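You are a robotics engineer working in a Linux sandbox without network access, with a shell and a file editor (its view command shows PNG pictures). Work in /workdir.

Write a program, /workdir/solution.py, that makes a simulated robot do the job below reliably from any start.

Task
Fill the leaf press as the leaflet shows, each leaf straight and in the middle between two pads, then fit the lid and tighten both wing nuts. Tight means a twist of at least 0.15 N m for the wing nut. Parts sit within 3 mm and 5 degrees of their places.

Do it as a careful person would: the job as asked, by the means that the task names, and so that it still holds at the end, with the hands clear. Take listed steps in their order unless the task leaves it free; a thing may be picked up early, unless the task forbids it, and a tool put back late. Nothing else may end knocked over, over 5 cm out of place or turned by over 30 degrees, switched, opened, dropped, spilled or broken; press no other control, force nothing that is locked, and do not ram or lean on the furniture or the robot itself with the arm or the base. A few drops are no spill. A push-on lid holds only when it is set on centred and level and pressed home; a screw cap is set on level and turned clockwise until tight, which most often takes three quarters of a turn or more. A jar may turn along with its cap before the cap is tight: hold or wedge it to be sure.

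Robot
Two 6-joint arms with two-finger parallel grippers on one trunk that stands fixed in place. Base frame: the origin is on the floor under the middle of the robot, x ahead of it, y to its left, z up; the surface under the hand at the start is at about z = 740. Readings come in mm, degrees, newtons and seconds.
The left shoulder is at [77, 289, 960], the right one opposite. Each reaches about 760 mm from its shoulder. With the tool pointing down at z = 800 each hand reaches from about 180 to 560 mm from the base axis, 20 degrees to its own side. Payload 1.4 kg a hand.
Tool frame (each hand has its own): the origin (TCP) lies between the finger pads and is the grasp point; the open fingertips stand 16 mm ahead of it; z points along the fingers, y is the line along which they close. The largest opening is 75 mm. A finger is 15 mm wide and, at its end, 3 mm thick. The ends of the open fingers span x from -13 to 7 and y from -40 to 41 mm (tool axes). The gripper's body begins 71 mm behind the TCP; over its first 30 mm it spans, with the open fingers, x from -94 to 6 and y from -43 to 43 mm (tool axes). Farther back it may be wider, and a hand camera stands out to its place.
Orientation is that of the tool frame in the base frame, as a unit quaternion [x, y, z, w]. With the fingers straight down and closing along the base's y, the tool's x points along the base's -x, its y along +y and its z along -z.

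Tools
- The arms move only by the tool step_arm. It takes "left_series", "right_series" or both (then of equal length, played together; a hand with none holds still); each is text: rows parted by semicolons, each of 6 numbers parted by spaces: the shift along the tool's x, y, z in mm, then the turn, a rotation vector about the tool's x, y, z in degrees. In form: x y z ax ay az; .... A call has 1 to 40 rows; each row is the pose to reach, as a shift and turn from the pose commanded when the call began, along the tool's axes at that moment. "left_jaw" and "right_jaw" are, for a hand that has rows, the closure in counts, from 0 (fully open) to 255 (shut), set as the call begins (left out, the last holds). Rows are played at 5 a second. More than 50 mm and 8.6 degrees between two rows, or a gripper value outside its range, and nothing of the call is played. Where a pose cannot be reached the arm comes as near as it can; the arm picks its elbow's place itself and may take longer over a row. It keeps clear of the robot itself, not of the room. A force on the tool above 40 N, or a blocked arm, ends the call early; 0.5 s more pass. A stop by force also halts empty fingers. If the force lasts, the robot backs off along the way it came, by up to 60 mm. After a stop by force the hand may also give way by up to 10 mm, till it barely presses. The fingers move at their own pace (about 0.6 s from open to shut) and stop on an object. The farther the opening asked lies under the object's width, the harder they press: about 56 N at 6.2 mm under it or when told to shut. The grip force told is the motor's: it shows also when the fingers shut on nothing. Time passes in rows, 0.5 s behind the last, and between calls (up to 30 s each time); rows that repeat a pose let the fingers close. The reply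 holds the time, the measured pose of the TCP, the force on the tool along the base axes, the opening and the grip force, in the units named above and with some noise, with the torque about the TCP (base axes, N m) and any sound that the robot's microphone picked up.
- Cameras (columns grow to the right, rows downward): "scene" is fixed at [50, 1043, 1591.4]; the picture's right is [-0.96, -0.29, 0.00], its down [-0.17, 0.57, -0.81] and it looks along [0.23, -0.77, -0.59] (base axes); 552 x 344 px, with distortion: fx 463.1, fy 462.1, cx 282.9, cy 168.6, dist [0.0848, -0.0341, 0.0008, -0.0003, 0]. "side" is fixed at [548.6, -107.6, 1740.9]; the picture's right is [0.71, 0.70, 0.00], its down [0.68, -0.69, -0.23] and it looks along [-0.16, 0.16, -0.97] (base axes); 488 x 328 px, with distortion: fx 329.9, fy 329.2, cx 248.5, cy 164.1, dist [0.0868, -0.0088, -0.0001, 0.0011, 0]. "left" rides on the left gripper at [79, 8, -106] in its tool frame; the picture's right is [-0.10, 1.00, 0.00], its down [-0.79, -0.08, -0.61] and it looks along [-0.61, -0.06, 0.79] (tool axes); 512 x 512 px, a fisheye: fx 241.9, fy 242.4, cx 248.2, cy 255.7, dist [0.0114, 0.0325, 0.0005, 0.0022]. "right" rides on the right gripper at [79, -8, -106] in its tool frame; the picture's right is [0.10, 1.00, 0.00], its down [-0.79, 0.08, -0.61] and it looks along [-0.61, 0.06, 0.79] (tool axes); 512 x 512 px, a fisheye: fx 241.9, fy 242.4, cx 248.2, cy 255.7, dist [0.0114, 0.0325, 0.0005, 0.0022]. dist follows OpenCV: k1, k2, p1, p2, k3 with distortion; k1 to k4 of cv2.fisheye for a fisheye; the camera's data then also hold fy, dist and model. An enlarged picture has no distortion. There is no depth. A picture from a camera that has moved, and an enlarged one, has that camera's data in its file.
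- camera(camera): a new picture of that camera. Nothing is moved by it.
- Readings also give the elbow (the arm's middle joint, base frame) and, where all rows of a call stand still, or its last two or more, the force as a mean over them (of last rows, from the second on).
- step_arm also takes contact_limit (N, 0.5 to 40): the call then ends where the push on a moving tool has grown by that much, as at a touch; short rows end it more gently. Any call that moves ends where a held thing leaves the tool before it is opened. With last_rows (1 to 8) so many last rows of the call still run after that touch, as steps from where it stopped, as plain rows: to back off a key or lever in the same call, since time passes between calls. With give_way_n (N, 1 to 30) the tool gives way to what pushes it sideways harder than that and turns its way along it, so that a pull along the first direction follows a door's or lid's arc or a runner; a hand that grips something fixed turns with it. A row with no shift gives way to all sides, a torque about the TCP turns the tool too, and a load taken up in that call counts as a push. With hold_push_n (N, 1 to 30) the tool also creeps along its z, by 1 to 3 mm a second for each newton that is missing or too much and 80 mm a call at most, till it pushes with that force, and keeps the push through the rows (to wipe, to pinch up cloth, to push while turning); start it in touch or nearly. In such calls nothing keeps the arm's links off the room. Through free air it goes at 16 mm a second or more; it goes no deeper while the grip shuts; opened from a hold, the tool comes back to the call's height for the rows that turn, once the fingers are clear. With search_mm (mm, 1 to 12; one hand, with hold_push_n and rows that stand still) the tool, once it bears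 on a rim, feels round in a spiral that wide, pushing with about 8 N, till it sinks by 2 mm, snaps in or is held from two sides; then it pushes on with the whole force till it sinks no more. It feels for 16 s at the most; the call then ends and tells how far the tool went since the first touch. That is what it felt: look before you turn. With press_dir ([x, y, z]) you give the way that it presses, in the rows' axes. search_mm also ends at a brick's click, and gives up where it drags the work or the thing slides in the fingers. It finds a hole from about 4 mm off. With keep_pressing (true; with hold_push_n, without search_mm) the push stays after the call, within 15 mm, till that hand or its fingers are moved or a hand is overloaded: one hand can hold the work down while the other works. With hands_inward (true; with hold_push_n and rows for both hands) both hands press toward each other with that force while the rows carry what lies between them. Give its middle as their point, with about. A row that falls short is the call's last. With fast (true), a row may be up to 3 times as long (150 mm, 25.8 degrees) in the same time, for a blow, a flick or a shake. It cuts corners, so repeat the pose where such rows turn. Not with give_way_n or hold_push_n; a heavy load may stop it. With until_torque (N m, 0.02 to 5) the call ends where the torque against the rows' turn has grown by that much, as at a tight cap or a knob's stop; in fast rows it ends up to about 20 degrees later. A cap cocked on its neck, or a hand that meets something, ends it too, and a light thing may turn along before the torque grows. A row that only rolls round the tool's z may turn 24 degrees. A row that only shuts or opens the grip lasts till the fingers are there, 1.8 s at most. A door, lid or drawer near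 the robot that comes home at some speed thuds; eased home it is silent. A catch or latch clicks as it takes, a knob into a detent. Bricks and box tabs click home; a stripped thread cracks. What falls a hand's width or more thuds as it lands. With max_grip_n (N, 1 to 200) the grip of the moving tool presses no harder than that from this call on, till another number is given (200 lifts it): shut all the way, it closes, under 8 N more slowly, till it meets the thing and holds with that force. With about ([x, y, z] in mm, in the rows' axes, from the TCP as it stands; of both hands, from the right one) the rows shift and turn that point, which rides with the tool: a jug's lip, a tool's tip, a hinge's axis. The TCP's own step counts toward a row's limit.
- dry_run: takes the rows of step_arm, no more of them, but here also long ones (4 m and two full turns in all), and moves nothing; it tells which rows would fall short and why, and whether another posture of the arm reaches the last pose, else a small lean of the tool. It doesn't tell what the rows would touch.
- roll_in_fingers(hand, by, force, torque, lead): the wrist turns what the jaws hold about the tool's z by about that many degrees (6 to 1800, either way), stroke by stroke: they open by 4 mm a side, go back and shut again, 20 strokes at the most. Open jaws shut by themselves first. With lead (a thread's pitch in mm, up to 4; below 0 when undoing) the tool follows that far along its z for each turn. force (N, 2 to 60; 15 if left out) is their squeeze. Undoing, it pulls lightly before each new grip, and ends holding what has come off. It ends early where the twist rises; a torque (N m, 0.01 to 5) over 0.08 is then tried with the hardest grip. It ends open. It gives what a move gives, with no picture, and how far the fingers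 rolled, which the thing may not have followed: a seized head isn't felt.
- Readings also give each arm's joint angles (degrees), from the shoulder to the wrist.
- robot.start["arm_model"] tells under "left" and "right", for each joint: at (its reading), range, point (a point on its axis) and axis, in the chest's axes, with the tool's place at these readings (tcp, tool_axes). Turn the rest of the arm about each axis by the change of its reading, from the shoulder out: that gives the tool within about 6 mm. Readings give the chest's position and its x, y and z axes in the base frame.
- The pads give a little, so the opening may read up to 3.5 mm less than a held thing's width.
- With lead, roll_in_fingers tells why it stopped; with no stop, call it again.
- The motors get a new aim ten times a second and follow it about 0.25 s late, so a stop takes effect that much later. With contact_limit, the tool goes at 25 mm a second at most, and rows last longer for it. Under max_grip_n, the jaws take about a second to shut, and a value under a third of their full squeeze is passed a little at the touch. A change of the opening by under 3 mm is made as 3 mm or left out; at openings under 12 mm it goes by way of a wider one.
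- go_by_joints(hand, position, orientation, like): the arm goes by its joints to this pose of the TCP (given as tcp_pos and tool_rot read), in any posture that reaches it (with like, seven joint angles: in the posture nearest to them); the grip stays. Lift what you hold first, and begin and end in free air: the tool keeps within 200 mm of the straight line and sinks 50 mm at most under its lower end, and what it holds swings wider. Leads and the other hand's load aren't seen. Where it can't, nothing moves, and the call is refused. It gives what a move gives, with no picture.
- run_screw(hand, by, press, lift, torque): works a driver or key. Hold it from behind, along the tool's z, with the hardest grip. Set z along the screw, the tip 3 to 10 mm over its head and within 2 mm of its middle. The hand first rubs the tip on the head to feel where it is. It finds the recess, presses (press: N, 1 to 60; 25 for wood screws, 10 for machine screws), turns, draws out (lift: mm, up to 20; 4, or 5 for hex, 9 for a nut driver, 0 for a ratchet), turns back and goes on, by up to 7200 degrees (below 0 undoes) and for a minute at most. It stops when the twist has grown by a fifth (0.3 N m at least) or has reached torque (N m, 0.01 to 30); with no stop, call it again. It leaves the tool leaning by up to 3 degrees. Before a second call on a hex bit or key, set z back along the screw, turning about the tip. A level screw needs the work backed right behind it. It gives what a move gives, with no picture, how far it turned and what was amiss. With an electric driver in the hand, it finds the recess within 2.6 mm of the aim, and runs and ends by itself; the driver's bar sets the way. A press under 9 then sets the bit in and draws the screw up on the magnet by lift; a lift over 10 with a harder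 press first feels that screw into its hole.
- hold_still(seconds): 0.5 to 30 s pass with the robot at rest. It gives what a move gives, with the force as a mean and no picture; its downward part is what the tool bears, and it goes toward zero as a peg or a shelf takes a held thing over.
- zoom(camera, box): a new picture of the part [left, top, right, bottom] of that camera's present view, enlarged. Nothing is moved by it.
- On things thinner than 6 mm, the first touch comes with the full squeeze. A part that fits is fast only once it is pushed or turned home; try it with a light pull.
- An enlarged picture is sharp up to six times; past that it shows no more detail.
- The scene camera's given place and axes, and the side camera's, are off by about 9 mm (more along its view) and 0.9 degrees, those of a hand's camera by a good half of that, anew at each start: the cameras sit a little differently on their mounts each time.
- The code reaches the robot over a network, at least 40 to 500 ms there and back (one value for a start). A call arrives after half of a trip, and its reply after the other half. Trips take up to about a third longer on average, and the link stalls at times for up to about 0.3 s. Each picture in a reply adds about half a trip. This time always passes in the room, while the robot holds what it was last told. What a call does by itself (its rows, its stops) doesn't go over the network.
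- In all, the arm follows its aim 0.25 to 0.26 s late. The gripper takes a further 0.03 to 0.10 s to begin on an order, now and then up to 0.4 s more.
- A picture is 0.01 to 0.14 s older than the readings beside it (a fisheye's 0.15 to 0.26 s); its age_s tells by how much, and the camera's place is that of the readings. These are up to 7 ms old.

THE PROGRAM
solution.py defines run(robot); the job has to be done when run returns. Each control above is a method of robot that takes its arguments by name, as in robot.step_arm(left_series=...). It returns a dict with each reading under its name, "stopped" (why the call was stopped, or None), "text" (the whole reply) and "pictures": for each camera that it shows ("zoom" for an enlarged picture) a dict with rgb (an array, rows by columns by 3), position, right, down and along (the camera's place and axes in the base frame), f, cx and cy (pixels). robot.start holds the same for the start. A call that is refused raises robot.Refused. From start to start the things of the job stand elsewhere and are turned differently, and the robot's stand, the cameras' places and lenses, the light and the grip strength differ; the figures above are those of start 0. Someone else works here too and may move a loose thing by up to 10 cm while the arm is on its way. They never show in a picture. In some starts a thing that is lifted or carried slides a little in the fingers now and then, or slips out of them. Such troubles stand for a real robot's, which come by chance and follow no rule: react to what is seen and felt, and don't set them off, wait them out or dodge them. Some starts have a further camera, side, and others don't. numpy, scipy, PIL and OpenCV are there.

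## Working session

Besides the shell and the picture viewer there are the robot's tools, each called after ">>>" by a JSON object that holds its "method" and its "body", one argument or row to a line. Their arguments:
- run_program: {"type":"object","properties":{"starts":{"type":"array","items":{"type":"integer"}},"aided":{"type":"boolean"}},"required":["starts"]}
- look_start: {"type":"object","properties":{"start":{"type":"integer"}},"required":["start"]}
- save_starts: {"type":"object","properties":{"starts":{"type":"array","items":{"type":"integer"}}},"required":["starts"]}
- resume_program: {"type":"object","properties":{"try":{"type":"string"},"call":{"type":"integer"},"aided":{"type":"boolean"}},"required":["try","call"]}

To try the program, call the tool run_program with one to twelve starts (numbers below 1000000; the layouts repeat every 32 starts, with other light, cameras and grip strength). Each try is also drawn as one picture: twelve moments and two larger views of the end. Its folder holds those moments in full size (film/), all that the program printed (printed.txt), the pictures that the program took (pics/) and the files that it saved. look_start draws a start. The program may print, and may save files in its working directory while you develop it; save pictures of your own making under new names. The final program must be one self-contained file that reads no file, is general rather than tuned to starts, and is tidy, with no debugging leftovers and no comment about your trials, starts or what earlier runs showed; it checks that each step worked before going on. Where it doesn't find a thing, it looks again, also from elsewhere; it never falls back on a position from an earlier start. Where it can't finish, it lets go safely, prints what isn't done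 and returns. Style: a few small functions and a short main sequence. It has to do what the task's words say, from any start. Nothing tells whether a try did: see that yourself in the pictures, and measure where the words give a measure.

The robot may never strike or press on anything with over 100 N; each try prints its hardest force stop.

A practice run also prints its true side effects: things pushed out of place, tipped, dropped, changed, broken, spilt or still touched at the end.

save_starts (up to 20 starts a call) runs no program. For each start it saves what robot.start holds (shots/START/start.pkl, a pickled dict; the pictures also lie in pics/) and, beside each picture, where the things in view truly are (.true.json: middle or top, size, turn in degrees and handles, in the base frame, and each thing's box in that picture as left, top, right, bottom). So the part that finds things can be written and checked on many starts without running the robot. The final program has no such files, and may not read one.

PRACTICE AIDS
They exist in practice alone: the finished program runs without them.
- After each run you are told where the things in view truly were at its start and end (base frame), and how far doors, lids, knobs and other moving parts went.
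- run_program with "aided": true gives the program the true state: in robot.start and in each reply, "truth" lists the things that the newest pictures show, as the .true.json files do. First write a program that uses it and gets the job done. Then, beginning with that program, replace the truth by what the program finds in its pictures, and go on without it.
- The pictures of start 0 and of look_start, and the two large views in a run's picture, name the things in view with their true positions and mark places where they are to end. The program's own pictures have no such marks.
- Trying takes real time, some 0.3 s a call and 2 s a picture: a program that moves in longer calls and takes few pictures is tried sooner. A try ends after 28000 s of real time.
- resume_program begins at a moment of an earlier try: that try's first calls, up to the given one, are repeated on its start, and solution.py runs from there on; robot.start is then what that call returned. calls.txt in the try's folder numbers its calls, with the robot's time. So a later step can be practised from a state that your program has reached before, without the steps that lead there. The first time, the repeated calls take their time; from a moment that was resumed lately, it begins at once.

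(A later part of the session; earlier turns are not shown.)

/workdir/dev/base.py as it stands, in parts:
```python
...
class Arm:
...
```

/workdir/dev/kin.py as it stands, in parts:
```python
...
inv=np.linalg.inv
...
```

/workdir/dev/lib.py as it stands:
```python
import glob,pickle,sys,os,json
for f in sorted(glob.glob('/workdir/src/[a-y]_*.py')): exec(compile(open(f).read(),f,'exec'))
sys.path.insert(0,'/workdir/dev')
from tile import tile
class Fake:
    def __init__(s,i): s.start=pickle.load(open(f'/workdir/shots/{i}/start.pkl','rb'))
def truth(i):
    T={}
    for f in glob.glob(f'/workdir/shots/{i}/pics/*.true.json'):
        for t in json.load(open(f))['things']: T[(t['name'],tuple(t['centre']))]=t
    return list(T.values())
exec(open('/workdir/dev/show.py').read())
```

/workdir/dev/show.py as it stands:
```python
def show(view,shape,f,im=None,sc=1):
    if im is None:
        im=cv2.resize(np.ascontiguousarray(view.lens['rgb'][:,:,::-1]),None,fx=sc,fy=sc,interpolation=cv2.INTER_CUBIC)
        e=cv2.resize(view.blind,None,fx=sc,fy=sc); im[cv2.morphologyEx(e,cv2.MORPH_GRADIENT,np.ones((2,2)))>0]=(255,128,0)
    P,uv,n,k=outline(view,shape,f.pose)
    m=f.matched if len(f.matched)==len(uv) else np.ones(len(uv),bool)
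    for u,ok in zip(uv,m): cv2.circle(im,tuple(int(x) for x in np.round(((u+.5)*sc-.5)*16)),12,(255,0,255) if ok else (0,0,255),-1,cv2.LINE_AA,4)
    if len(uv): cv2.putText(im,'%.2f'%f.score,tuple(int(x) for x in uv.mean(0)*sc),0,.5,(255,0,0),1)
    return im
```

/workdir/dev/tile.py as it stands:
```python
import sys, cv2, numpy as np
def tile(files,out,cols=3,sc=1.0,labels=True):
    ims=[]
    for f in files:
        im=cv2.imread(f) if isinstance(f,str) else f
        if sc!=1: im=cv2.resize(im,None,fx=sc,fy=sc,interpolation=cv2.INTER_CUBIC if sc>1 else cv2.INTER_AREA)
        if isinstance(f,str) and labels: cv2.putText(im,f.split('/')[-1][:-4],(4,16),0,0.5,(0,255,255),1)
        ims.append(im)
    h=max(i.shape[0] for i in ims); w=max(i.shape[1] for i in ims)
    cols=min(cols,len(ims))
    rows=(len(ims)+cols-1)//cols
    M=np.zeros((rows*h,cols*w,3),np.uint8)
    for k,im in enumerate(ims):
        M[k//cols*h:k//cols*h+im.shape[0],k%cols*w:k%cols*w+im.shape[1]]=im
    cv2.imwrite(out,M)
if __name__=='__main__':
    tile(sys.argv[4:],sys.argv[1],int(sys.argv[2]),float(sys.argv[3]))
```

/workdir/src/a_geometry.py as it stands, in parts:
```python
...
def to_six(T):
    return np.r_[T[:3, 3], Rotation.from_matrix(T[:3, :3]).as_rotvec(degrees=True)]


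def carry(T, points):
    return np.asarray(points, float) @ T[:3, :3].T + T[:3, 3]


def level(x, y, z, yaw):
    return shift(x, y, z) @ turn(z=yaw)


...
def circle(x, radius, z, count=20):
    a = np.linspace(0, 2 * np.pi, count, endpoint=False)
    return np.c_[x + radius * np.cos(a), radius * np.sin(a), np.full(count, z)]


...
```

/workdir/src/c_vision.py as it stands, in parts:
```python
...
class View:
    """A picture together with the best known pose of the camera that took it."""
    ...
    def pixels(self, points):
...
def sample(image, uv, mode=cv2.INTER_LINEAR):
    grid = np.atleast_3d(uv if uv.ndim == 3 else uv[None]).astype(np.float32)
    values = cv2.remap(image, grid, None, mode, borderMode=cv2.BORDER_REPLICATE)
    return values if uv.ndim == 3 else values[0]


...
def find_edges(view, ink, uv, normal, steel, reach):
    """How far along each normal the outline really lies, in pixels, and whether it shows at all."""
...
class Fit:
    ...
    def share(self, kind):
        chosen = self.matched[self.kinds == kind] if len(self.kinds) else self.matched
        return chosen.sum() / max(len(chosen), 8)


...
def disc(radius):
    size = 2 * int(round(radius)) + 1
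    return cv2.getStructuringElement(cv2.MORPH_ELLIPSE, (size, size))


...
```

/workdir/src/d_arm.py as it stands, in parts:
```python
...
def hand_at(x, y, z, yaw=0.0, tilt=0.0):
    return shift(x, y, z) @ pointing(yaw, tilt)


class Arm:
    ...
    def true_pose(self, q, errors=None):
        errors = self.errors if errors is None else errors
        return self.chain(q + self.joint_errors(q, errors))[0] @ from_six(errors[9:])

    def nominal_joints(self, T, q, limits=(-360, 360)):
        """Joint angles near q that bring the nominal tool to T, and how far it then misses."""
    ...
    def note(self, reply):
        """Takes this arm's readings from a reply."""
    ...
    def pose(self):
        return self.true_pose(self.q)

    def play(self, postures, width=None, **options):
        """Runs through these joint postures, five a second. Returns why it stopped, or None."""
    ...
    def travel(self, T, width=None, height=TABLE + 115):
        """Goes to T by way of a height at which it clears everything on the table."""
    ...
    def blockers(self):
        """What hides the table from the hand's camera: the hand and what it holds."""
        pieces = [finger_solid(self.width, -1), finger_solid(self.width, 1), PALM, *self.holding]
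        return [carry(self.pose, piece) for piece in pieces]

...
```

View /workdir/view/a.png

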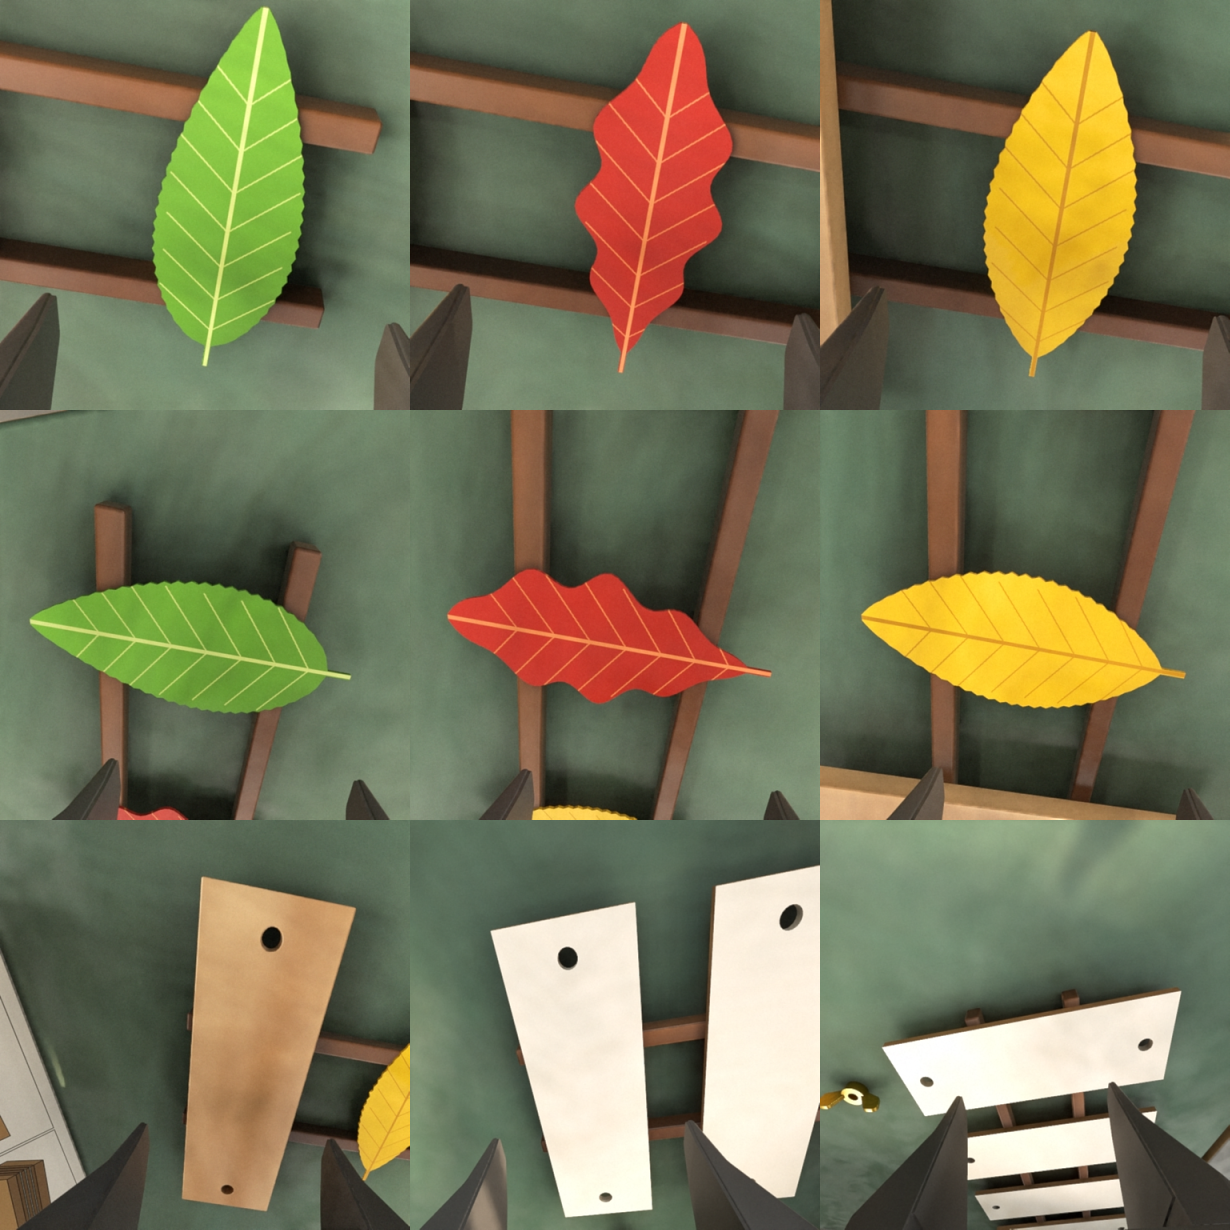

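```bash
cd /workdir && cat > dev/leaf1.py <<'E'
from lib import *
np.set_printoptions(suppress=True,linewidth=170,precision=2)
L=pickle.load(open('runs/005_start0/log.pkl','rb'))
arms={s:Arm(Fake(0),s) for s in('left','right')}
def setq(d):
    a=arms[d['side']]; a.q=a.nominal_joints(d['read'],np.degrees(d['q']))[0]; a.width=d['width']; return a
def multi(v,sh,g,sp):
    return max((fit(v,sh,g@level(x,y,0,w),sp,reach=8) for x in(-8,0,8) for y in(-8,0,8) for w in(-4,4)),key=lambda f:f.score)
# right arm calibration
obs=[]
for i,sh,g in [(6,LID_SHAPE,level(514,-156,752,-108)),(7,LID_SHAPE,level(514,-156,752,-108))]+[(k,BASE_SHAPE,level(344,53,740,-7)) for k in(8,9,10)]+[(19,PAD_SHAPE,level(379,247,752,-76)),(20,PAD_SHAPE,level(379,247,752,-76))]:
    a=setq(L[i]); v=View(L[i]['zoom'],a.pose@a.mount,a.blockers())
    f=multi(v,sh,g,[20,20,10,4,4,8]); print(i,f.score,f.share('hole'),to_six(inv(g)@f.pose))
    if a.side=='right': obs.append((a.q,inv(v.camera)@f.pose,g))
    if sh is not BASE_SHAPE:
        z=PAD if sh is PAD_SHAPE else BOARD
        ink=v.rgb[...,0].copy()
        for x in(-66,66):
            P=circle(x,3.6,z,40); uv=v.pixels(carry(f.pose,P)); uv2=v.pixels(carry(f.pose,circle(x,2.6,z,40)))
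            n=uv2-uv; s=norm(n,axis=1); n/=s[:,None]
            off,ok=find_edges(v,ink,uv,n,np.zeros(40,bool),8)
            r=3.6-off/s; A=np.c_[np.ones(40),(P[:,0]-x)/3.6,P[:,1]/3.6]
            print('   hole',x,np.linalg.lstsq(A[ok],r[ok],rcond=None)[0],ok.sum(),r[::4])
a=arms['right']
def res(e):
    out=[e/ERROR_SPREAD*.3]
    for q,C,g in obs: out.append(to_six(inv(g)@a.true_pose(q,e)@a.mount@C)*[1,1,1,1,2,2])
    return np.concatenate(out)
sp=ERROR_SPREAD.copy(); ERROR_SPREAD[9:12]=5
r=least_squares(res,np.zeros(15)); print(r.x); print(r.fun[15:].reshape(-1,6)); a.errors=r.x
ims=[]
for i,(n,c) in enumerate([('green',(272,-77))]*2+[('red',(353,-104))]*2+[('yellow',(433,-130))]*2):
    setq(L[i]); v=View(L[i]['zoom'],a.pose@a.mount)
    T=level(*c,753.5,-108); s=8
    G=np.stack(np.meshgrid(np.arange(-60,60,1/s),np.arange(-30,30,1/s)),-1); G=np.dstack([G,np.zeros(G.shape[:2])])
    im=sample(v.rgb,v.pixels(carry(T,G))); ims.append(np.clip(im[:,:,::-1],0,255).astype(np.uint8))
    ink=INKS[n](*np.moveaxis(im,-1,0))
    if n=='red': m=ink>55
    else: m=ink>42
    m=cv2.morphologyEx(m.astype(np.uint8),cv2.MORPH_CLOSE,disc(8))
    cs=cv2.findContours(m,cv2.RETR_EXTERNAL,cv2.CHAIN_APPROX_NONE)[0]; cnt=max(cs,key=cv2.contourArea)[:,0]
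    cv2.drawContours(ims[-1],[cnt],0,(255,0,255),1)
    P=cnt/s-[60,30]; tip=P[P[:,0]>P[:,0].max()-.3].mean(0); st=P[P[:,0]<P[:,0].min()+.3].mean(0)
    d=(tip-st)/norm(tip-st); Q=np.c_[(P-tip)@d+50,(P-tip)@[-d[1],d[0]]]
    print(n,tip,st,norm(tip-st),Q.min(0),Q.max(0))
    xs=np.arange(-50,50.1,2.5)
    print(' up',np.array([np.mean(Q[(abs(Q[:,0]-x)<1.25)&(Q[:,1]>0),1]) for x in xs]))
    print(' dn',np.array([np.mean(Q[(abs(Q[:,0]-x)<1.25)&(Q[:,1]<0),1]) for x in xs]))
    pickle.dump(Q,open(f'dev/leaf_{i}.pkl','wb'))
tile(ims,'view/a.png',2,.7)
E
python3 dev/leaf1.py 2>&1 | grep -v -i warn | grep -v 'ret = ' | grep -v 'return _meth'
```

```text
6 1.0 1.0 [ 8.66 -0.69  6.2  -2.62 -1.36 -3.96]
   hole -66 [3.84 0.12 0.02] 40 [4.01 4.03 3.8  3.81 3.82 3.7  3.78 3.73 3.85 3.9 ]
   hole 66 [ 3.84 -0.04 -0.06] 40 [3.83 3.78 3.87 3.76 3.23 4.   4.07 4.01 3.74 3.77]
7 0.9479166666666666 0.75 [ 5.4  -1.75  2.41 -2.38 -0.16 -4.07]
   hole -66 [ 3.88  0.07 -0.16] 40 [4.04 3.89 3.54 3.61 3.87 3.81 3.94 3.93 4.06 4.13]
   hole 66 [ 3.98 -0.04 -0.09] 40 [3.9  3.87 3.96 3.92 3.99 3.99 4.   4.14 4.16 3.91]
8 0.9691629955947136 0.0 [ -1.25 -13.34  10.06  -1.23   2.27  -4.13]
9 0.9505703422053232 0.0 [ -1.21 -10.93   8.87  -0.96   2.24  -3.97]
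10 0.9325396825396826 0.0 [ -1.62 -16.5    5.04  -1.04   3.72  -3.88]
19 0.9257425742574258 0.625 [ 6.34  4.75 -0.83  1.5  -0.13  4.29]
   hole -66 [3.96 0.03 0.  ] 40 [4.14 3.84 4.04 3.95 3.92 3.96 3.96 3.79 3.93 4.08]
   hole 66 [ 3.88 -0.3   0.02] 40 [3.62 3.66 3.84 3.97 4.17 4.26 4.12 4.02 3.81 3.51]
20 0.9560439560439561 0.8333333333333334 [-4.62  7.56 -0.35  2.15 -0.44  4.67]
   hole -66 [3.94 0.12 0.03] 40 [4.17 4.1  3.96 3.9  3.87 3.85 3.85 3.87 3.91 3.95]
   hole 66 [ 3.88 -0.16  0.02] 40 [3.68 3.7  3.88 3.95 4.06 3.97 4.   3.85 3.84 3.8 ]
[ 1.09 -4.71  5.78 -3.76  0.47 -3.03  1.15 -2.24 -2.16 -0.09  2.75 13.29  0.3  -0.11 -0.1 ]
[[-2.16  1.48 -1.2   0.07  0.15  0.5 ]
 [-3.83  2.35 -2.31  0.52  0.38 -0.31]
 [-0.54 -2.25  1.27  0.67  0.09  0.15]
 [ 0.55 -1.93  1.86  0.47 -0.08  0.16]
 [-0.88 -2.67  0.1   1.52  0.47 -0.14]]
green [59.86 -0.75] [-33.78  -1.36] 93.64990731170842 [-43.74 -19.06] [50.04 19.09]
 up [  nan   nan   nan  0.69  0.82  0.84  3.24  7.03  9.47 11.33 12.99 14.17 15.31 16.31 16.92 17.59 18.15 18.36 18.71 18.92 18.82 18.87 18.78 18.39 18.18 17.8  17.15 16.72
 16.1  15.27 14.63 13.86 12.84 12.01 11.1   9.93  8.87  7.72  6.43  5.17  2.51]
 dn [   nan    nan    nan  -0.57  -0.67  -0.75  -3.19  -6.94  -9.34 -11.19 -12.81 -13.98 -15.14 -16.11 -16.8  -17.53 -18.11 -18.3  -18.61 -18.87 -18.77 -18.78 -18.73 -18.35
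 -18.11 -17.78 -17.13 -16.65 -16.1  -15.29 -14.53 -13.83 -12.84 -11.94 -11.03  -9.87  -8.76  -7.66  -6.35  -5.04  -2.4 ]
green [55.5 -5. ] [-41.54  -4.94] 97.04168679332838 [-47.13 -19.28] [50.13 18.97]
 up [  nan  0.49  0.69  0.69  1.16  4.57  7.92 10.1  11.77 13.33 14.61 15.49 16.45 17.18 17.61 18.15 18.51 18.58 18.76 18.82 18.58 18.48 18.2  17.73 17.42 16.99 16.25 15.67
 15.   14.12 13.37 12.52 11.42 10.4   9.4   8.19  7.03  5.78  4.38  2.87  1.04]
 dn [   nan  -0.49  -0.75  -0.81  -1.08  -4.31  -7.86 -10.15 -11.87 -13.44 -14.7  -15.61 -16.63 -17.35 -17.82 -18.33 -18.69 -18.74 -18.97 -19.05 -18.78 -18.69 -18.52 -17.98
 -17.63 -17.17 -16.42 -15.86 -15.22 -14.28 -13.5  -12.62 -11.56 -10.59  -9.55  -8.34  -7.19  -5.97  -4.55  -3.05  -1.14]
red [58.4 -3. ] [-32.73  -3.38] 91.12458113556144 [-41.27 -19.07] [50.11 18.81]
 up [  nan   nan   nan  0.    0.53  1.89  2.96  3.73  4.42  5.54  7.05  8.95 10.86 12.23 12.76 12.58 11.94 11.65 12.18 13.74 15.87 17.78 18.72 18.36 17.08 15.29 13.91 13.55
 14.29 15.41 16.35 16.14 14.88 12.7  10.39  8.46  7.22  6.39  5.42  3.82  1.31]
 dn [   nan    nan    nan    nan  -0.78  -2.39  -3.46  -4.2   -4.87  -5.94  -7.44  -9.26 -11.17 -12.57 -13.16 -12.86 -12.26 -11.93 -12.47 -13.95 -16.02 -17.95 -18.94 -18.64
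 -17.24 -15.36 -14.01 -13.7  -14.43 -15.54 -16.45 -16.26 -14.91 -12.71 -10.37  -8.41  -7.21  -6.36  -5.35  -3.68  -1.31]
red [50.26 -4.69] [-46.52  -4.8 ] 96.77705044282699 [-46.89 -19.01] [50.11 18.99]
 up [  nan  0.31  0.44  0.49  0.66  1.91  3.08  3.89  4.56  5.62  7.06  8.88 10.71 12.2  12.95 12.83 12.26 11.81 12.19 13.57 15.63 17.64 18.81 18.64 17.3  15.44 14.06 13.64
 14.24 15.36 16.42 16.29 15.01 12.71 10.31  8.4   7.2   6.36  5.38  3.76  1.31]
 dn [   nan  -0.31  -0.46  -0.46  -0.61  -1.8   -2.99  -3.85  -4.55  -5.51  -6.85  -8.67 -10.63 -12.18 -12.93 -12.8  -12.23 -11.85 -12.31 -13.69 -15.82 -17.79 -18.86 -18.56
 -17.15 -15.33 -14.   -13.72 -14.46 -15.62 -16.47 -16.22 -14.83 -12.57 -10.3   -8.44  -7.26  -6.44  -5.44  -3.76  -1.31]
yellow [53.38 -1.69] [-45.31  -2.19] 98.68876661631758 [-48.75 -19.46] [50.13 19.42]
 up [ 0.13  0.7   0.79  0.79  2.09  4.59  6.47  8.21  9.79 11.12 12.41 13.66 14.6  15.62 16.5  17.06 17.77 18.27 18.52 18.96 19.12 19.09 19.27 19.05 18.69 18.5  17.95 17.38
 16.93 16.02 15.23 14.45 13.26 12.28 11.11  9.67  8.4   6.94  5.29  3.48  1.25]
 dn [ -0.25  -0.69  -0.71  -0.74  -2.29  -4.83  -6.68  -8.4   -9.98 -11.25 -12.5  -13.72 -14.67 -15.71 -16.58 -17.11 -17.83 -18.33 -18.58 -19.05 -19.18 -19.14 -19.32 -19.13
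 -18.8  -18.62 -18.08 -17.47 -16.98 -16.1  -15.27 -14.49 -13.32 -12.27 -11.14  -9.71  -8.36  -6.91  -5.22  -3.39  -1.12]
yellow [45.96 -1.25] [-52.54  -1.32] 98.50300208837463 [-48.58 -19.72] [50.04 19.54]
 up [  nan  0.7   0.82  0.82  2.08  4.59  6.48  8.24  9.85 11.19 12.54 13.8  14.69 15.73 16.57 17.19 17.95 18.43 18.71 19.19 19.28 19.27 19.41 19.22 18.9  18.73 18.13 17.57
 17.08 16.21 15.38 14.59 13.41 12.3  11.14  9.72  8.4   6.97  5.26  3.46  1.25]
 dn [   nan  -0.92  -1.18  -1.18  -2.08  -4.59  -6.58  -8.37  -9.95 -11.28 -12.61 -13.84 -14.79 -15.88 -16.71 -17.26 -18.04 -18.53 -18.82 -19.27 -19.44 -19.38 -19.52 -19.34
 -18.95 -18.79 -18.29 -17.62 -17.16 -16.32 -15.41 -14.6  -13.46 -12.34 -11.27  -9.86  -8.48  -7.03  -5.33  -3.46  -1.12]
```

View /workdir/view/a.png

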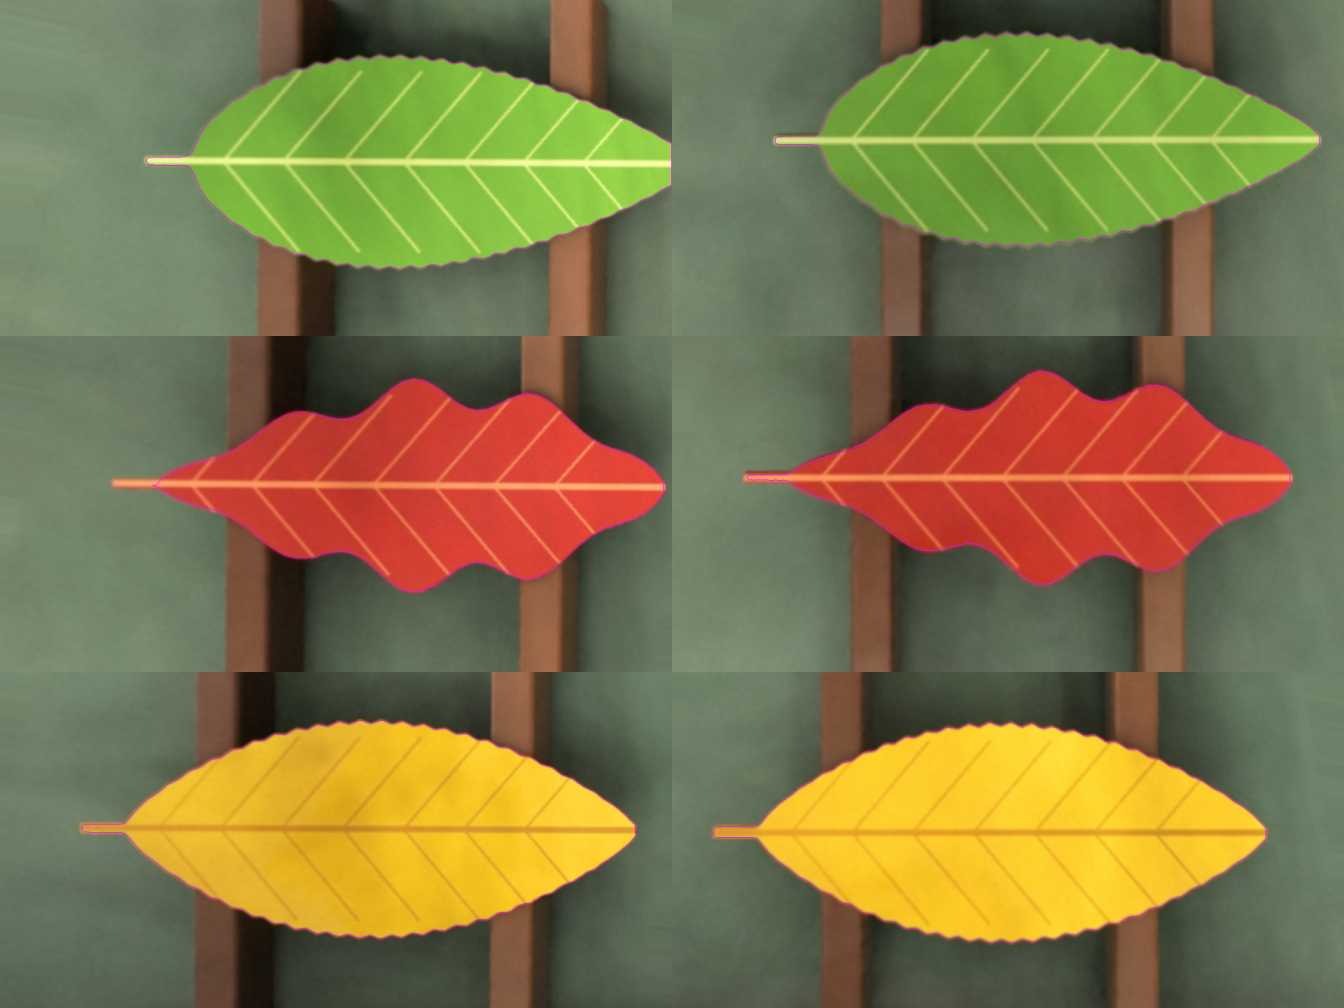

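```bash
cd /workdir && python3 - <<'E'
import pickle,numpy as np
for n,i in(('green',1),('red',3),('yellow',5)):
    Q=pickle.load(open(f'dev/leaf_{i}.pkl','rb')); L=np.ptp(Q[:,0]); s=100/L
    Q=np.c_[(Q[:,0]-Q[:,0].max())*s+50,Q[:,1]*s]
    xs=np.linspace(-42,50,24)
    w=[np.mean(abs(Q[abs(Q[:,0]-x)<(1.6 if n!='red' and -38<x<46 else .4),1])) for x in xs]
    print(n,[round(float(x),1) for x in w])
E
cat > dev/mk.sh <<'E'
#!/bin/bash
cd /workdir; cat src/[a-y]_*.py "$@" > solution.py; python3 -m py_compile solution.py && rm -rf __pycache__
E
cat > dev/exp3.py <<'E'
def run(robot):
    import pickle
    np.set_printoptions(suppress=True,linewidth=170,precision=2)
    L=Arm(robot,'left'); log=[]
    rs=np.random.RandomState(0)
    for T in (hand_at(344,100,850,-7),hand_at(450,200,850,-60,15)):
        L.travel(T); q=L.aim
        print('stairs')
        for d in np.r_[np.arange(0,1.01,.1),np.arange(.9,-1.01,-.1),np.arange(-.9,.01,.1)]:
            L.play([q+d]); print('%.1f'%d,L.q-q-d,L.q-q,L.force)
        for k in range(4):
            L.note(robot.hold_still(seconds=1+k)); print('hold',L.q-q)
        for mode in range(5):
            out=[]
            for k in range(6):
                L.play([q+rs.randn(6)*1.5])
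                q1=q+rs.randn(6)*.2
                if mode==0: L.play([q1,q1])
                if mode==1: L.play([q1]+[q1+a*(-1)**i for i,a in enumerate(np.linspace(.8,.1,10))]+[q1])
                if mode==2: L.play([q1]+[q1+a*(-1)**i for i,a in enumerate(np.linspace(.7,.1,7)) for _ in(0,1)]+[q1])
                if mode==3: L.play([q1+a for a in (-1,-1,-.7,-.4,-.2,0,0)])
                if mode==4: L.play([q1+a for a in (1,1,.7,.4,.2,0,0)])
                out.append(np.r_[L.q-q1,L.reading[:3,3]-L.command[:3,3]])
            print('mode',mode,np.mean(out,0),'\n       ',np.std(out,0))
E
dev/mk.sh dev/exp3.py
```

```text
green [1.3, 7.8, 11.1, 13.7, 15.6, 17.0, 18.1, 18.8, 19.2, 19.4, 19.3, 18.9, 18.4, 17.7, 16.8, 15.8, 14.5, 13.1, 11.6, 9.9, 8.1, 6.1, 3.9, 0.6]
red [0.9, 3.0, 4.3, 5.8, 8.2, 11.2, 13.2, 13.1, 12.2, 12.9, 15.9, 19.0, 19.3, 16.8, 14.3, 14.4, 16.2, 17.0, 14.8, 11.0, 8.1, 6.7, 4.9, 0.8]
yellow [1.3, 5.3, 8.2, 10.7, 12.8, 14.7, 16.1, 17.4, 18.4, 19.0, 19.5, 19.6, 19.5, 19.2, 18.5, 17.6, 16.5, 15.1, 13.5, 11.7, 9.6, 7.3, 4.6, 0.7]
```

>>> {"method": "run_program", "body": {
  "starts": [0],
  "aided": true
}}

```text
start 0: the program ran to its end; ended at 332 s after 213 calls; force stops 0; side effects: none; picture: runs/006_start0/film.png
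truly, at the start (base frame, mm): press base middle [344.0, 53.0, 769.0], turned -7.0 degrees; blotting pad middle [379.0, 247.0, 754.0], turned -76.0 degrees; red oak leaf middle [353.0, -104.0, 753.0], turned -108.0 degrees; blotting pad middle [461.0, 268.0, 754.0], turned -76.0 degrees; yellow beech leaf middle [433.0, -130.0, 753.0], turned -108.0 degrees; blotting pad middle [544.0, 289.0, 754.0], turned -76.0 degrees; green salal leaf middle [272.0, -77.0, 753.0], turned -108.0 degrees; blotting pad middle [626.0, 310.0, 754.0], turned -76.0 degrees; press lid middle [514.0, -156.0, 758.0], turned -108.0 degrees; wing nut middle [418.0, 127.0, 750.0], turned -93.0 degrees; wing nut middle [477.0, 35.0, 746.0], turned -25.0 degrees; leaf rest middle [393.0, -117.0, 746.0], turned -108.0 degrees; pad rest middle [502.0, 279.0, 746.0], turned -76.0 degrees; leaf press leaflet middle [741.0, -59.0, 873.0], turned -99.0 degrees
truly, at the end (base frame, mm): press base middle [344.0, 53.0, 769.0], turned -7.0 degrees; blotting pad middle [379.0, 247.0, 754.0], turned -76.0 degrees; red oak leaf middle [353.0, -104.0, 753.0], turned -108.0 degrees; blotting pad middle [461.0, 268.0, 754.0], turned -76.0 degrees; yellow beech leaf middle [433.0, -130.0, 753.0], turned -108.0 degrees; blotting pad middle [544.0, 289.0, 754.0], turned -76.0 degrees; green salal leaf middle [272.0, -77.0, 753.0], turned -108.0 degrees; blotting pad middle [626.0, 310.0, 754.0], turned -76.0 degrees; press lid middle [514.0, -156.0, 758.0], turned -108.0 degrees; wing nut middle [418.0, 127.0, 750.0], turned -93.0 degrees; wing nut middle [477.0, 35.0, 746.0], turned -25.0 degrees; pad rest middle [502.0, 279.0, 746.0], turned -76.0 degrees; leaf rest middle [393.0, -117.0, 746.0],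 turned -108.0 degrees; leaf press leaflet middle [741.0, -59.0, 873.0], turned -99.0 degrees; oak tray middle [375.0, 590.0, 751.0], turned -90.0 degrees; twin vase middle [557.0, 600.0, 789.0], turned -90.0 degrees
0.3 [ 0.27  0.35 -0.06  0.38  0.28  0.39] [-0.03  0.05 -0.36  0.08 -0.02  0.09] [ 2.  -0.7  0. ]
-0.4 [0.23 0.46 0.04 0.27 0.29 0.38] [-0.17  0.06 -0.36 -0.13 -0.11 -0.02] [-0.2  1.5  0.6]
-0.5 [ 0.13  0.25  0.03  0.03  0.2  -0.01] [-0.37 -0.25 -0.47 -0.47 -0.3  -0.51] [-1.8  0.3  0. ]
-0.6 [0.16 0.25 0.09 0.03 0.34 0.04] [-0.44 -0.35 -0.51 -0.57 -0.26 -0.56] [ 0.  -0.1 -0.1]
-0.7 [0.19 0.22 0.24 0.01 0.37 0.1 ] [-0.51 -0.48 -0.46 -0.69 -0.33 -0.6 ] [0.8 0.3 0.6]
-0.8 [0.17 0.33 0.27 0.18 0.44 0.08] [-0.63 -0.47 -0.53 -0.62 -0.36 -0.72] [ 0.1  0.1 -0.4]
-0.9 [-0.02  0.23  0.4   0.25  0.09  0.22] [-0.92 -0.67 -0.5  -0.65 -0.81 -0.68] [-0.1 -0.6 -0.6]
-1.0 [ 0.11 -0.08  0.46 -0.17  0.14  0.34] [-0.89 -1.08 -0.54 -1.17 -0.86 -0.66] [ 0.9 -1.1  0.1]
-0.9 [ 0.14 -0.14  0.31 -0.15  0.07  0.1 ] [-0.76 -1.04 -0.59 -1.05 -0.83 -0.8 ] [ 0.1  0.9 -0.1]
-0.8 [ 0.15 -0.3   0.63 -0.51  0.04  0.14] [-0.65 -1.1  -0.17 -1.31 -0.76 -0.66] [-1.4  0.  -0.5]
-0.7 [ 0.13 -0.29 -0.01  0.29 -0.03 -0.02] [-0.57 -0.99 -0.71 -0.41 -0.73 -0.72] [ 1.2 -0.4  0.6]
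-0.6 [-0.03 -0.24  0.13  0.16 -0.16 -0.12] [-0.63 -0.84 -0.47 -0.44 -0.76 -0.72] [-3.   0.8 -0.9]
-0.5 [-0.04 -0.35  0.    0.05 -0.13 -0.14] [-0.54 -0.85 -0.5  -0.45 -0.63 -0.64] [0.7 0.2 0.2]
-0.4 [-0.1  -0.44  0.01  0.09 -0.26 -0.17] [-0.5  -0.84 -0.39 -0.31 -0.66 -0.57] [ 0.1 -0.6  0.2]
-0.3 [-0.21 -0.28 -0.15  0.17 -0.49 -0.3 ] [-0.51 -0.58 -0.45 -0.13 -0.79 -0.6 ] [-1.  -0.5  0.1]
-0.2 [-0.19 -0.41  0.12  0.05 -0.48 -0.33] [-0.39 -0.61 -0.08 -0.15 -0.68 -0.53] [-0.9  0.2 -0.5]
-0.1 [-0.23 -0.48  0.19 -0.14 -0.54 -0.38] [-0.33 -0.58  0.09 -0.24 -0.64 -0.48] [ 0.2 -0.3  0.8]
-0.0 [-0.04 -0.39  0.17 -0.05 -0.21 -0.32] [-0.04 -0.39  0.17 -0.05 -0.21 -0.32] [ 0.4  0.  -0.3]
hold [ 0.04 -0.42  0.24 -0.11 -0.19 -0.24]
hold [ 0.04 -0.42  0.24 -0.11 -0.19 -0.24]
hold [ 0.05 -0.4   0.19 -0.08 -0.19 -0.23]
hold [ 0.07 -0.34  0.11  0.05 -0.16 -0.22]
mode 0 [-0.    0.08 -0.38  0.4  -0.06 -0.24  0.46 -0.17  1.01] 
        [0.16 0.47 0.45 0.16 0.08 0.17 2.02 0.83 2.35]
mode 1 [ 0.07 -0.07 -0.05  0.19  0.01 -0.04 -0.47 -0.34  0.62] 
        [0.09 0.09 0.17 0.17 0.07 0.13 0.49 0.53 0.78]
mode 2 [ 0.    0.11 -0.02  0.16  0.05 -0.06 -0.65  0.33 -0.65] 
        [0.05 0.13 0.24 0.13 0.04 0.1  0.88 0.48 1.25]
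mode 3 [-0.14 -0.31  0.01 -0.19 -0.3  -0.33  1.56 -0.1   2.12] 
        [0.09 0.08 0.19 0.13 0.1  0.16 0.66 0.44 0.52]
mode 4 [ 0.21  0.4  -0.    0.3   0.25  0.27 -2.33 -0.29 -2.75] 
        [0.04 0.27 0.39 0.32 0.07 0.15 0.68 0.34 1.04]
```

```bash
cd /workdir && cat runs/006_start0/printed.txt | head -64; tail -5 runs/006_start0/calls.txt | cut -c1-300
```

```text
stairs
0.0 [ 0.14 -0.51 -0.04 -0.    0.18  0.26] [ 0.14 -0.51 -0.04 -0.    0.18  0.26] [ 0.  -0.5  1.1]
0.1 [-0.04 -0.27  0.08  0.05 -0.05 -0.04] [ 0.06 -0.17  0.18  0.15  0.05  0.06] [-1.1  0.9 -0.1]
0.2 [-0.02 -0.36  0.47 -0.4  -0.11 -0.13] [ 0.18 -0.16  0.67 -0.2   0.09  0.07] [0.5 1.1 1. ]
0.3 [-0.16 -0.35  0.49 -0.42 -0.12 -0.27] [ 0.14 -0.05  0.79 -0.12  0.18  0.03] [-2.7  0.7 -0.5]
0.4 [-0.07 -0.32  0.34 -0.44 -0.17 -0.3 ] [ 0.33  0.08  0.74 -0.04  0.23  0.1 ] [-0.5  0.7  0.1]
0.5 [-0.09 -0.3   0.33 -0.43 -0.18 -0.2 ] [0.41 0.2  0.83 0.07 0.32 0.3 ] [ 1.7 -1.  -0.4]
0.6 [-0.15 -0.31  0.2  -0.45 -0.24 -0.26] [0.45 0.29 0.8  0.15 0.36 0.34] [0.1 0.6 0.5]
0.7 [-0.15 -0.23  0.11 -0.26 -0.21 -0.25] [0.55 0.47 0.81 0.44 0.49 0.45] [-2.   1.1  0.9]
0.8 [-0.19 -0.01 -0.02 -0.03 -0.14 -0.17] [0.61 0.79 0.78 0.77 0.66 0.63] [ 2.1 -0.7 -0.6]
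0.9 [-0.25 -0.04 -0.02 -0.24 -0.14 -0.23] [0.65 0.86 0.88 0.66 0.76 0.67] [ 0.1  0.4 -0.3]
1.0 [-0.28 -0.15  0.37 -0.52 -0.15 -0.26] [0.72 0.85 1.37 0.48 0.85 0.74] [-1.9  0.9  1.2]
0.9 [-0.11  0.    0.22 -0.11 -0.11 -0.09] [0.79 0.9  1.12 0.79 0.79 0.81] [-0.9  1.5  0. ]
0.8 [-0.14  0.09 -0.06  0.13  0.   -0.  ] [0.66 0.89 0.74 0.93 0.8  0.8 ] [-0.1  1.  -0.3]
0.7 [-0.21  0.16 -0.01  0.03 -0.14  0.03] [0.49 0.86 0.69 0.73 0.56 0.73] [ 1.5 -0.9  0.3]
0.6 [-0.    0.17  0.19 -0.07  0.07  0.13] [0.6  0.77 0.79 0.53 0.67 0.73] [ 0.8 -0.9  0.6]
0.5 [ 0.08  0.34 -0.    0.25  0.17  0.21] [0.58 0.84 0.5  0.75 0.67 0.71] [-0.4  0.3 -0.4]
0.4 [0.18 0.36 0.1  0.17 0.29 0.3 ] [0.58 0.76 0.5  0.57 0.69 0.7 ] [ 0.3  0.1 -0.1]
0.3 [ 0.07  0.28  0.29 -0.27  0.21  0.2 ] [0.37 0.58 0.59 0.03 0.51 0.5 ] [-0.6  0.6 -0.4]
0.2 [ 0.13  0.38  0.38 -0.1   0.41  0.37] [0.33 0.58 0.58 0.1  0.61 0.57] [-0.9  0.2  1. ]
0.1 [-0.04  0.51  0.22  0.01  0.12  0.19] [0.06 0.61 0.32 0.11 0.22 0.29] [-0.6  0.3 -0.7]
0.0 [ 0.06  0.31  0.22 -0.17  0.19  0.29] [ 0.06  0.31  0.22 -0.17  0.19  0.29] [-0.2 -0.7  0. ]
-0.1 [0.12 0.46 0.02 0.18 0.29 0.35] [ 0.02  0.36 -0.08  0.08  0.19  0.25] [-0.2  0.6 -0.9]
-0.2 [ 0.19  0.17  0.31 -0.28  0.42 -0.03] [-0.01 -0.03  0.11 -0.48  0.22 -0.23] [-0.6 -0.9 -0.6]
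-0.3 [ 0.31  0.47 -0.22  0.25  0.52  0.08] [ 0.01  0.17 -0.52 -0.05  0.22 -0.22] [-0.6  0.8 -0.4]
-0.4 [ 0.1   0.45 -0.03  0.01  0.17 -0.01] [-0.3   0.05 -0.43 -0.39 -0.23 -0.41] [ 0.8 -0.9  0.3]
-0.5 [ 0.08  0.57 -0.11  0.26  0.27 -0.03] [-0.42  0.07 -0.61 -0.24 -0.23 -0.53] [-0.2 -0.1  0.4]
-0.6 [ 0.19  0.37 -0.06  0.04  0.33  0.08] [-0.41 -0.23 -0.66 -0.56 -0.27 -0.52] [ 1.3 -0.2 -0.7]
-0.7 [ 0.33  0.45 -0.03  0.23  0.43  0.11] [-0.37 -0.25 -0.73 -0.47 -0.27 -0.59] [-0.1 -0.7  0. ]
-0.8 [ 0.22  0.6  -0.11  0.32  0.22  0.12] [-0.58 -0.2  -0.91 -0.48 -0.58 -0.68] [ 0.1 -0.5 -0.5]
-0.9 [ 0.17  0.56 -0.1   0.22  0.28  0.07] [-0.73 -0.34 -1.   -0.68 -0.62 -0.83] [-0.7 -0.3 -0.9]
-1.0 [ 0.21  0.63 -0.42  0.42  0.43  0.11] [-0.79 -0.37 -1.42 -0.58 -0.57 -0.89] [ 0.6 -1.6 -0.9]
-0.9 [ 0.01  0.49 -0.38  0.17  0.23  0.03] [-0.89 -0.41 -1.28 -0.73 -0.67 -0.87] [ 1.  -0.4  0. ]
-0.8 [-0.01  0.24 -0.2  -0.01  0.23 -0.11] [-0.81 -0.56 -1.   -0.81 -0.57 -0.91] [ 0.6 -1.3 -0.6]
-0.7 [ 0.11  0.19 -0.02 -0.18  0.13 -0.1 ] [-0.59 -0.51 -0.72 -0.88 -0.57 -0.8 ] [-1.6  1.  -0.9]
-0.6 [-0.04  0.1  -0.22  0.32  0.02 -0.26] [-0.64 -0.5  -0.82 -0.28 -0.58 -0.86] [-0.7  0.5  0.5]
-0.5 [-0.16 -0.03 -0.16 -0.01 -0.02 -0.26] [-0.66 -0.53 -0.66 -0.51 -0.52 -0.76] [ 0.3 -0.9 -0.5]
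-0.4 [-0.06 -0.11 -0.05 -0.18 -0.07 -0.17] [-0.46 -0.51 -0.45 -0.58 -0.47 -0.57] [ 1.4 -1.3  0.4]
-0.3 [-0.15 -0.13  0.09 -0.1  -0.18 -0.37] [-0.45 -0.43 -0.21 -0.4  -0.48 -0.67] [-0.2  0.9 -0.3]
-0.2 [-0.17 -0.12 -0.12 -0.15 -0.18 -0.39] [-0.37 -0.32 -0.32 -0.35 -0.38 -0.59] [ 0.1 -0.6  0.7]
-0.1 [-0.18 -0.29  0.56 -0.34 -0.09 -0.41] [-0.28 -0.39  0.46 -0.44 -0.19 -0.51] [-1.6  1.2 -0.5]
-0.0 [-0.09 -0.2   0.2  -0.2  -0.15 -0.43] [-0.09 -0.2   0.2  -0.2  -0.15 -0.43] [-1.   1.6  0. ]
hold [-0.07 -0.27  0.28 -0.32 -0.09 -0.41]
hold [-0.07 -0.27  0.28 -0.32 -0.09 -0.41]
hold [-0.05 -0.26  0.26 -0.31 -0.09 -0.39]
hold [-0.04 -0.24  0.26 -0.33 -0.09 -0.38]
mode 0 [ 0.01  0.07 -0.01  0.07  0.17 -0.24 -0.02  0.76 -0.36] 
        [0.3  0.3  0.37 0.26 0.27 0.29 2.24 0.76 2.63]
mode 1 [ 0.03  0.08 -0.16  0.13 -0.02 -0.04  0.06 -0.31  0.18] 
        [0.07 0.14 0.22 0.2  0.08 0.09 0.81 0.54 0.9 ]
mode 2 [-0.08  0.02 -0.05  0.23  0.02 -0.11 -0.31  0.91  0.17] 
        [0.12 0.14 0.14 0.14 0.07 0.1  0.78 0.56 0.97]
mode 3 [-0.17 -0.4   0.09 -0.21 -0.27 -0.3   1.15 -0.18  1.93] 
        [0.05 0.15 0.33 0.14 0.1  0.12 1.32 0.9  0.58]
mode 4 [ 0.14  0.47  0.09  0.13  0.2   0.14 -1.86  0.78 -2.96] 
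        [0.08 0.13 0.17 0.11 0.1  0.1  0.87 0.6  0.78]
stairs
0.0 [ 0.06 -0.16 -0.43  0.27  0.22  0.26] [ 0.06 -0.16 -0.43  0.27  0.22  0.26] [ 0.2 -0.8  0.7]
0.1 [-0.05 -0.28  0.02 -0.13  0.19  0.19] [ 0.05 -0.18  0.12 -0.03  0.29  0.29] [-1.3  1.1  0.2]
0.2 [-0.02 -0.28  0.1  -0.05  0.11  0.07] [ 0.18 -0.08  0.3   0.15  0.31  0.27] [-0.2  0.6 -0.4]
0.3 [-0.05 -0.34 -0.06 -0.13  0.02  0.04] [ 0.25 -0.04  0.24  0.17  0.32  0.34] [0.4 0.3 0.2]
0.4 [-0.07 -0.15 -0.3   0.09 -0.06 -0.12] [0.33 0.25 0.1  0.49 0.34 0.28] [-0.3  0.6  0.1]
0.5 [-0.09 -0.24 -0.32  0.11 -0.09 -0.17] [0.41 0.26 0.18 0.61 0.41 0.33] [ 0.3 -0.7  0.2]
0.6 [-0.27 -0.48  0.17 -0.18 -0.26 -0.37] [0.33 0.12 0.77 0.42 0.34 0.23] [ 2.1 -0.8  0.2]
209 325.6 s step_arm
210 326.6 s step_arm
211 328.8 s step_arm
212 330.0 s step_arm
213 332.2 s step_arm
```

```bash
cd /workdir && python3 - <<'E'
import sys; sys.path.insert(0,'dev')
from lib import *
L=pickle.load(open('runs/005_start0/log.pkl','rb'))
ims=[np.ascontiguousarray(L[i]['zoom']['rgb'][:,:,::-1]) for i in (12,14,15,16,21,24)]
tile(ims,'view/a.png',3,0.8)
ims=[cv2.resize(np.ascontiguousarray(Fake(i).start['pictures'][s]['rgb'][205:305,150:360,::-1]),None,fx=1.5,fy=1.5,interpolation=cv2.INTER_CUBIC) for i in range(0,12) for s in('left','right')]
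tile(ims,'view/b.png',4)
E
```

```text
(no output)
```

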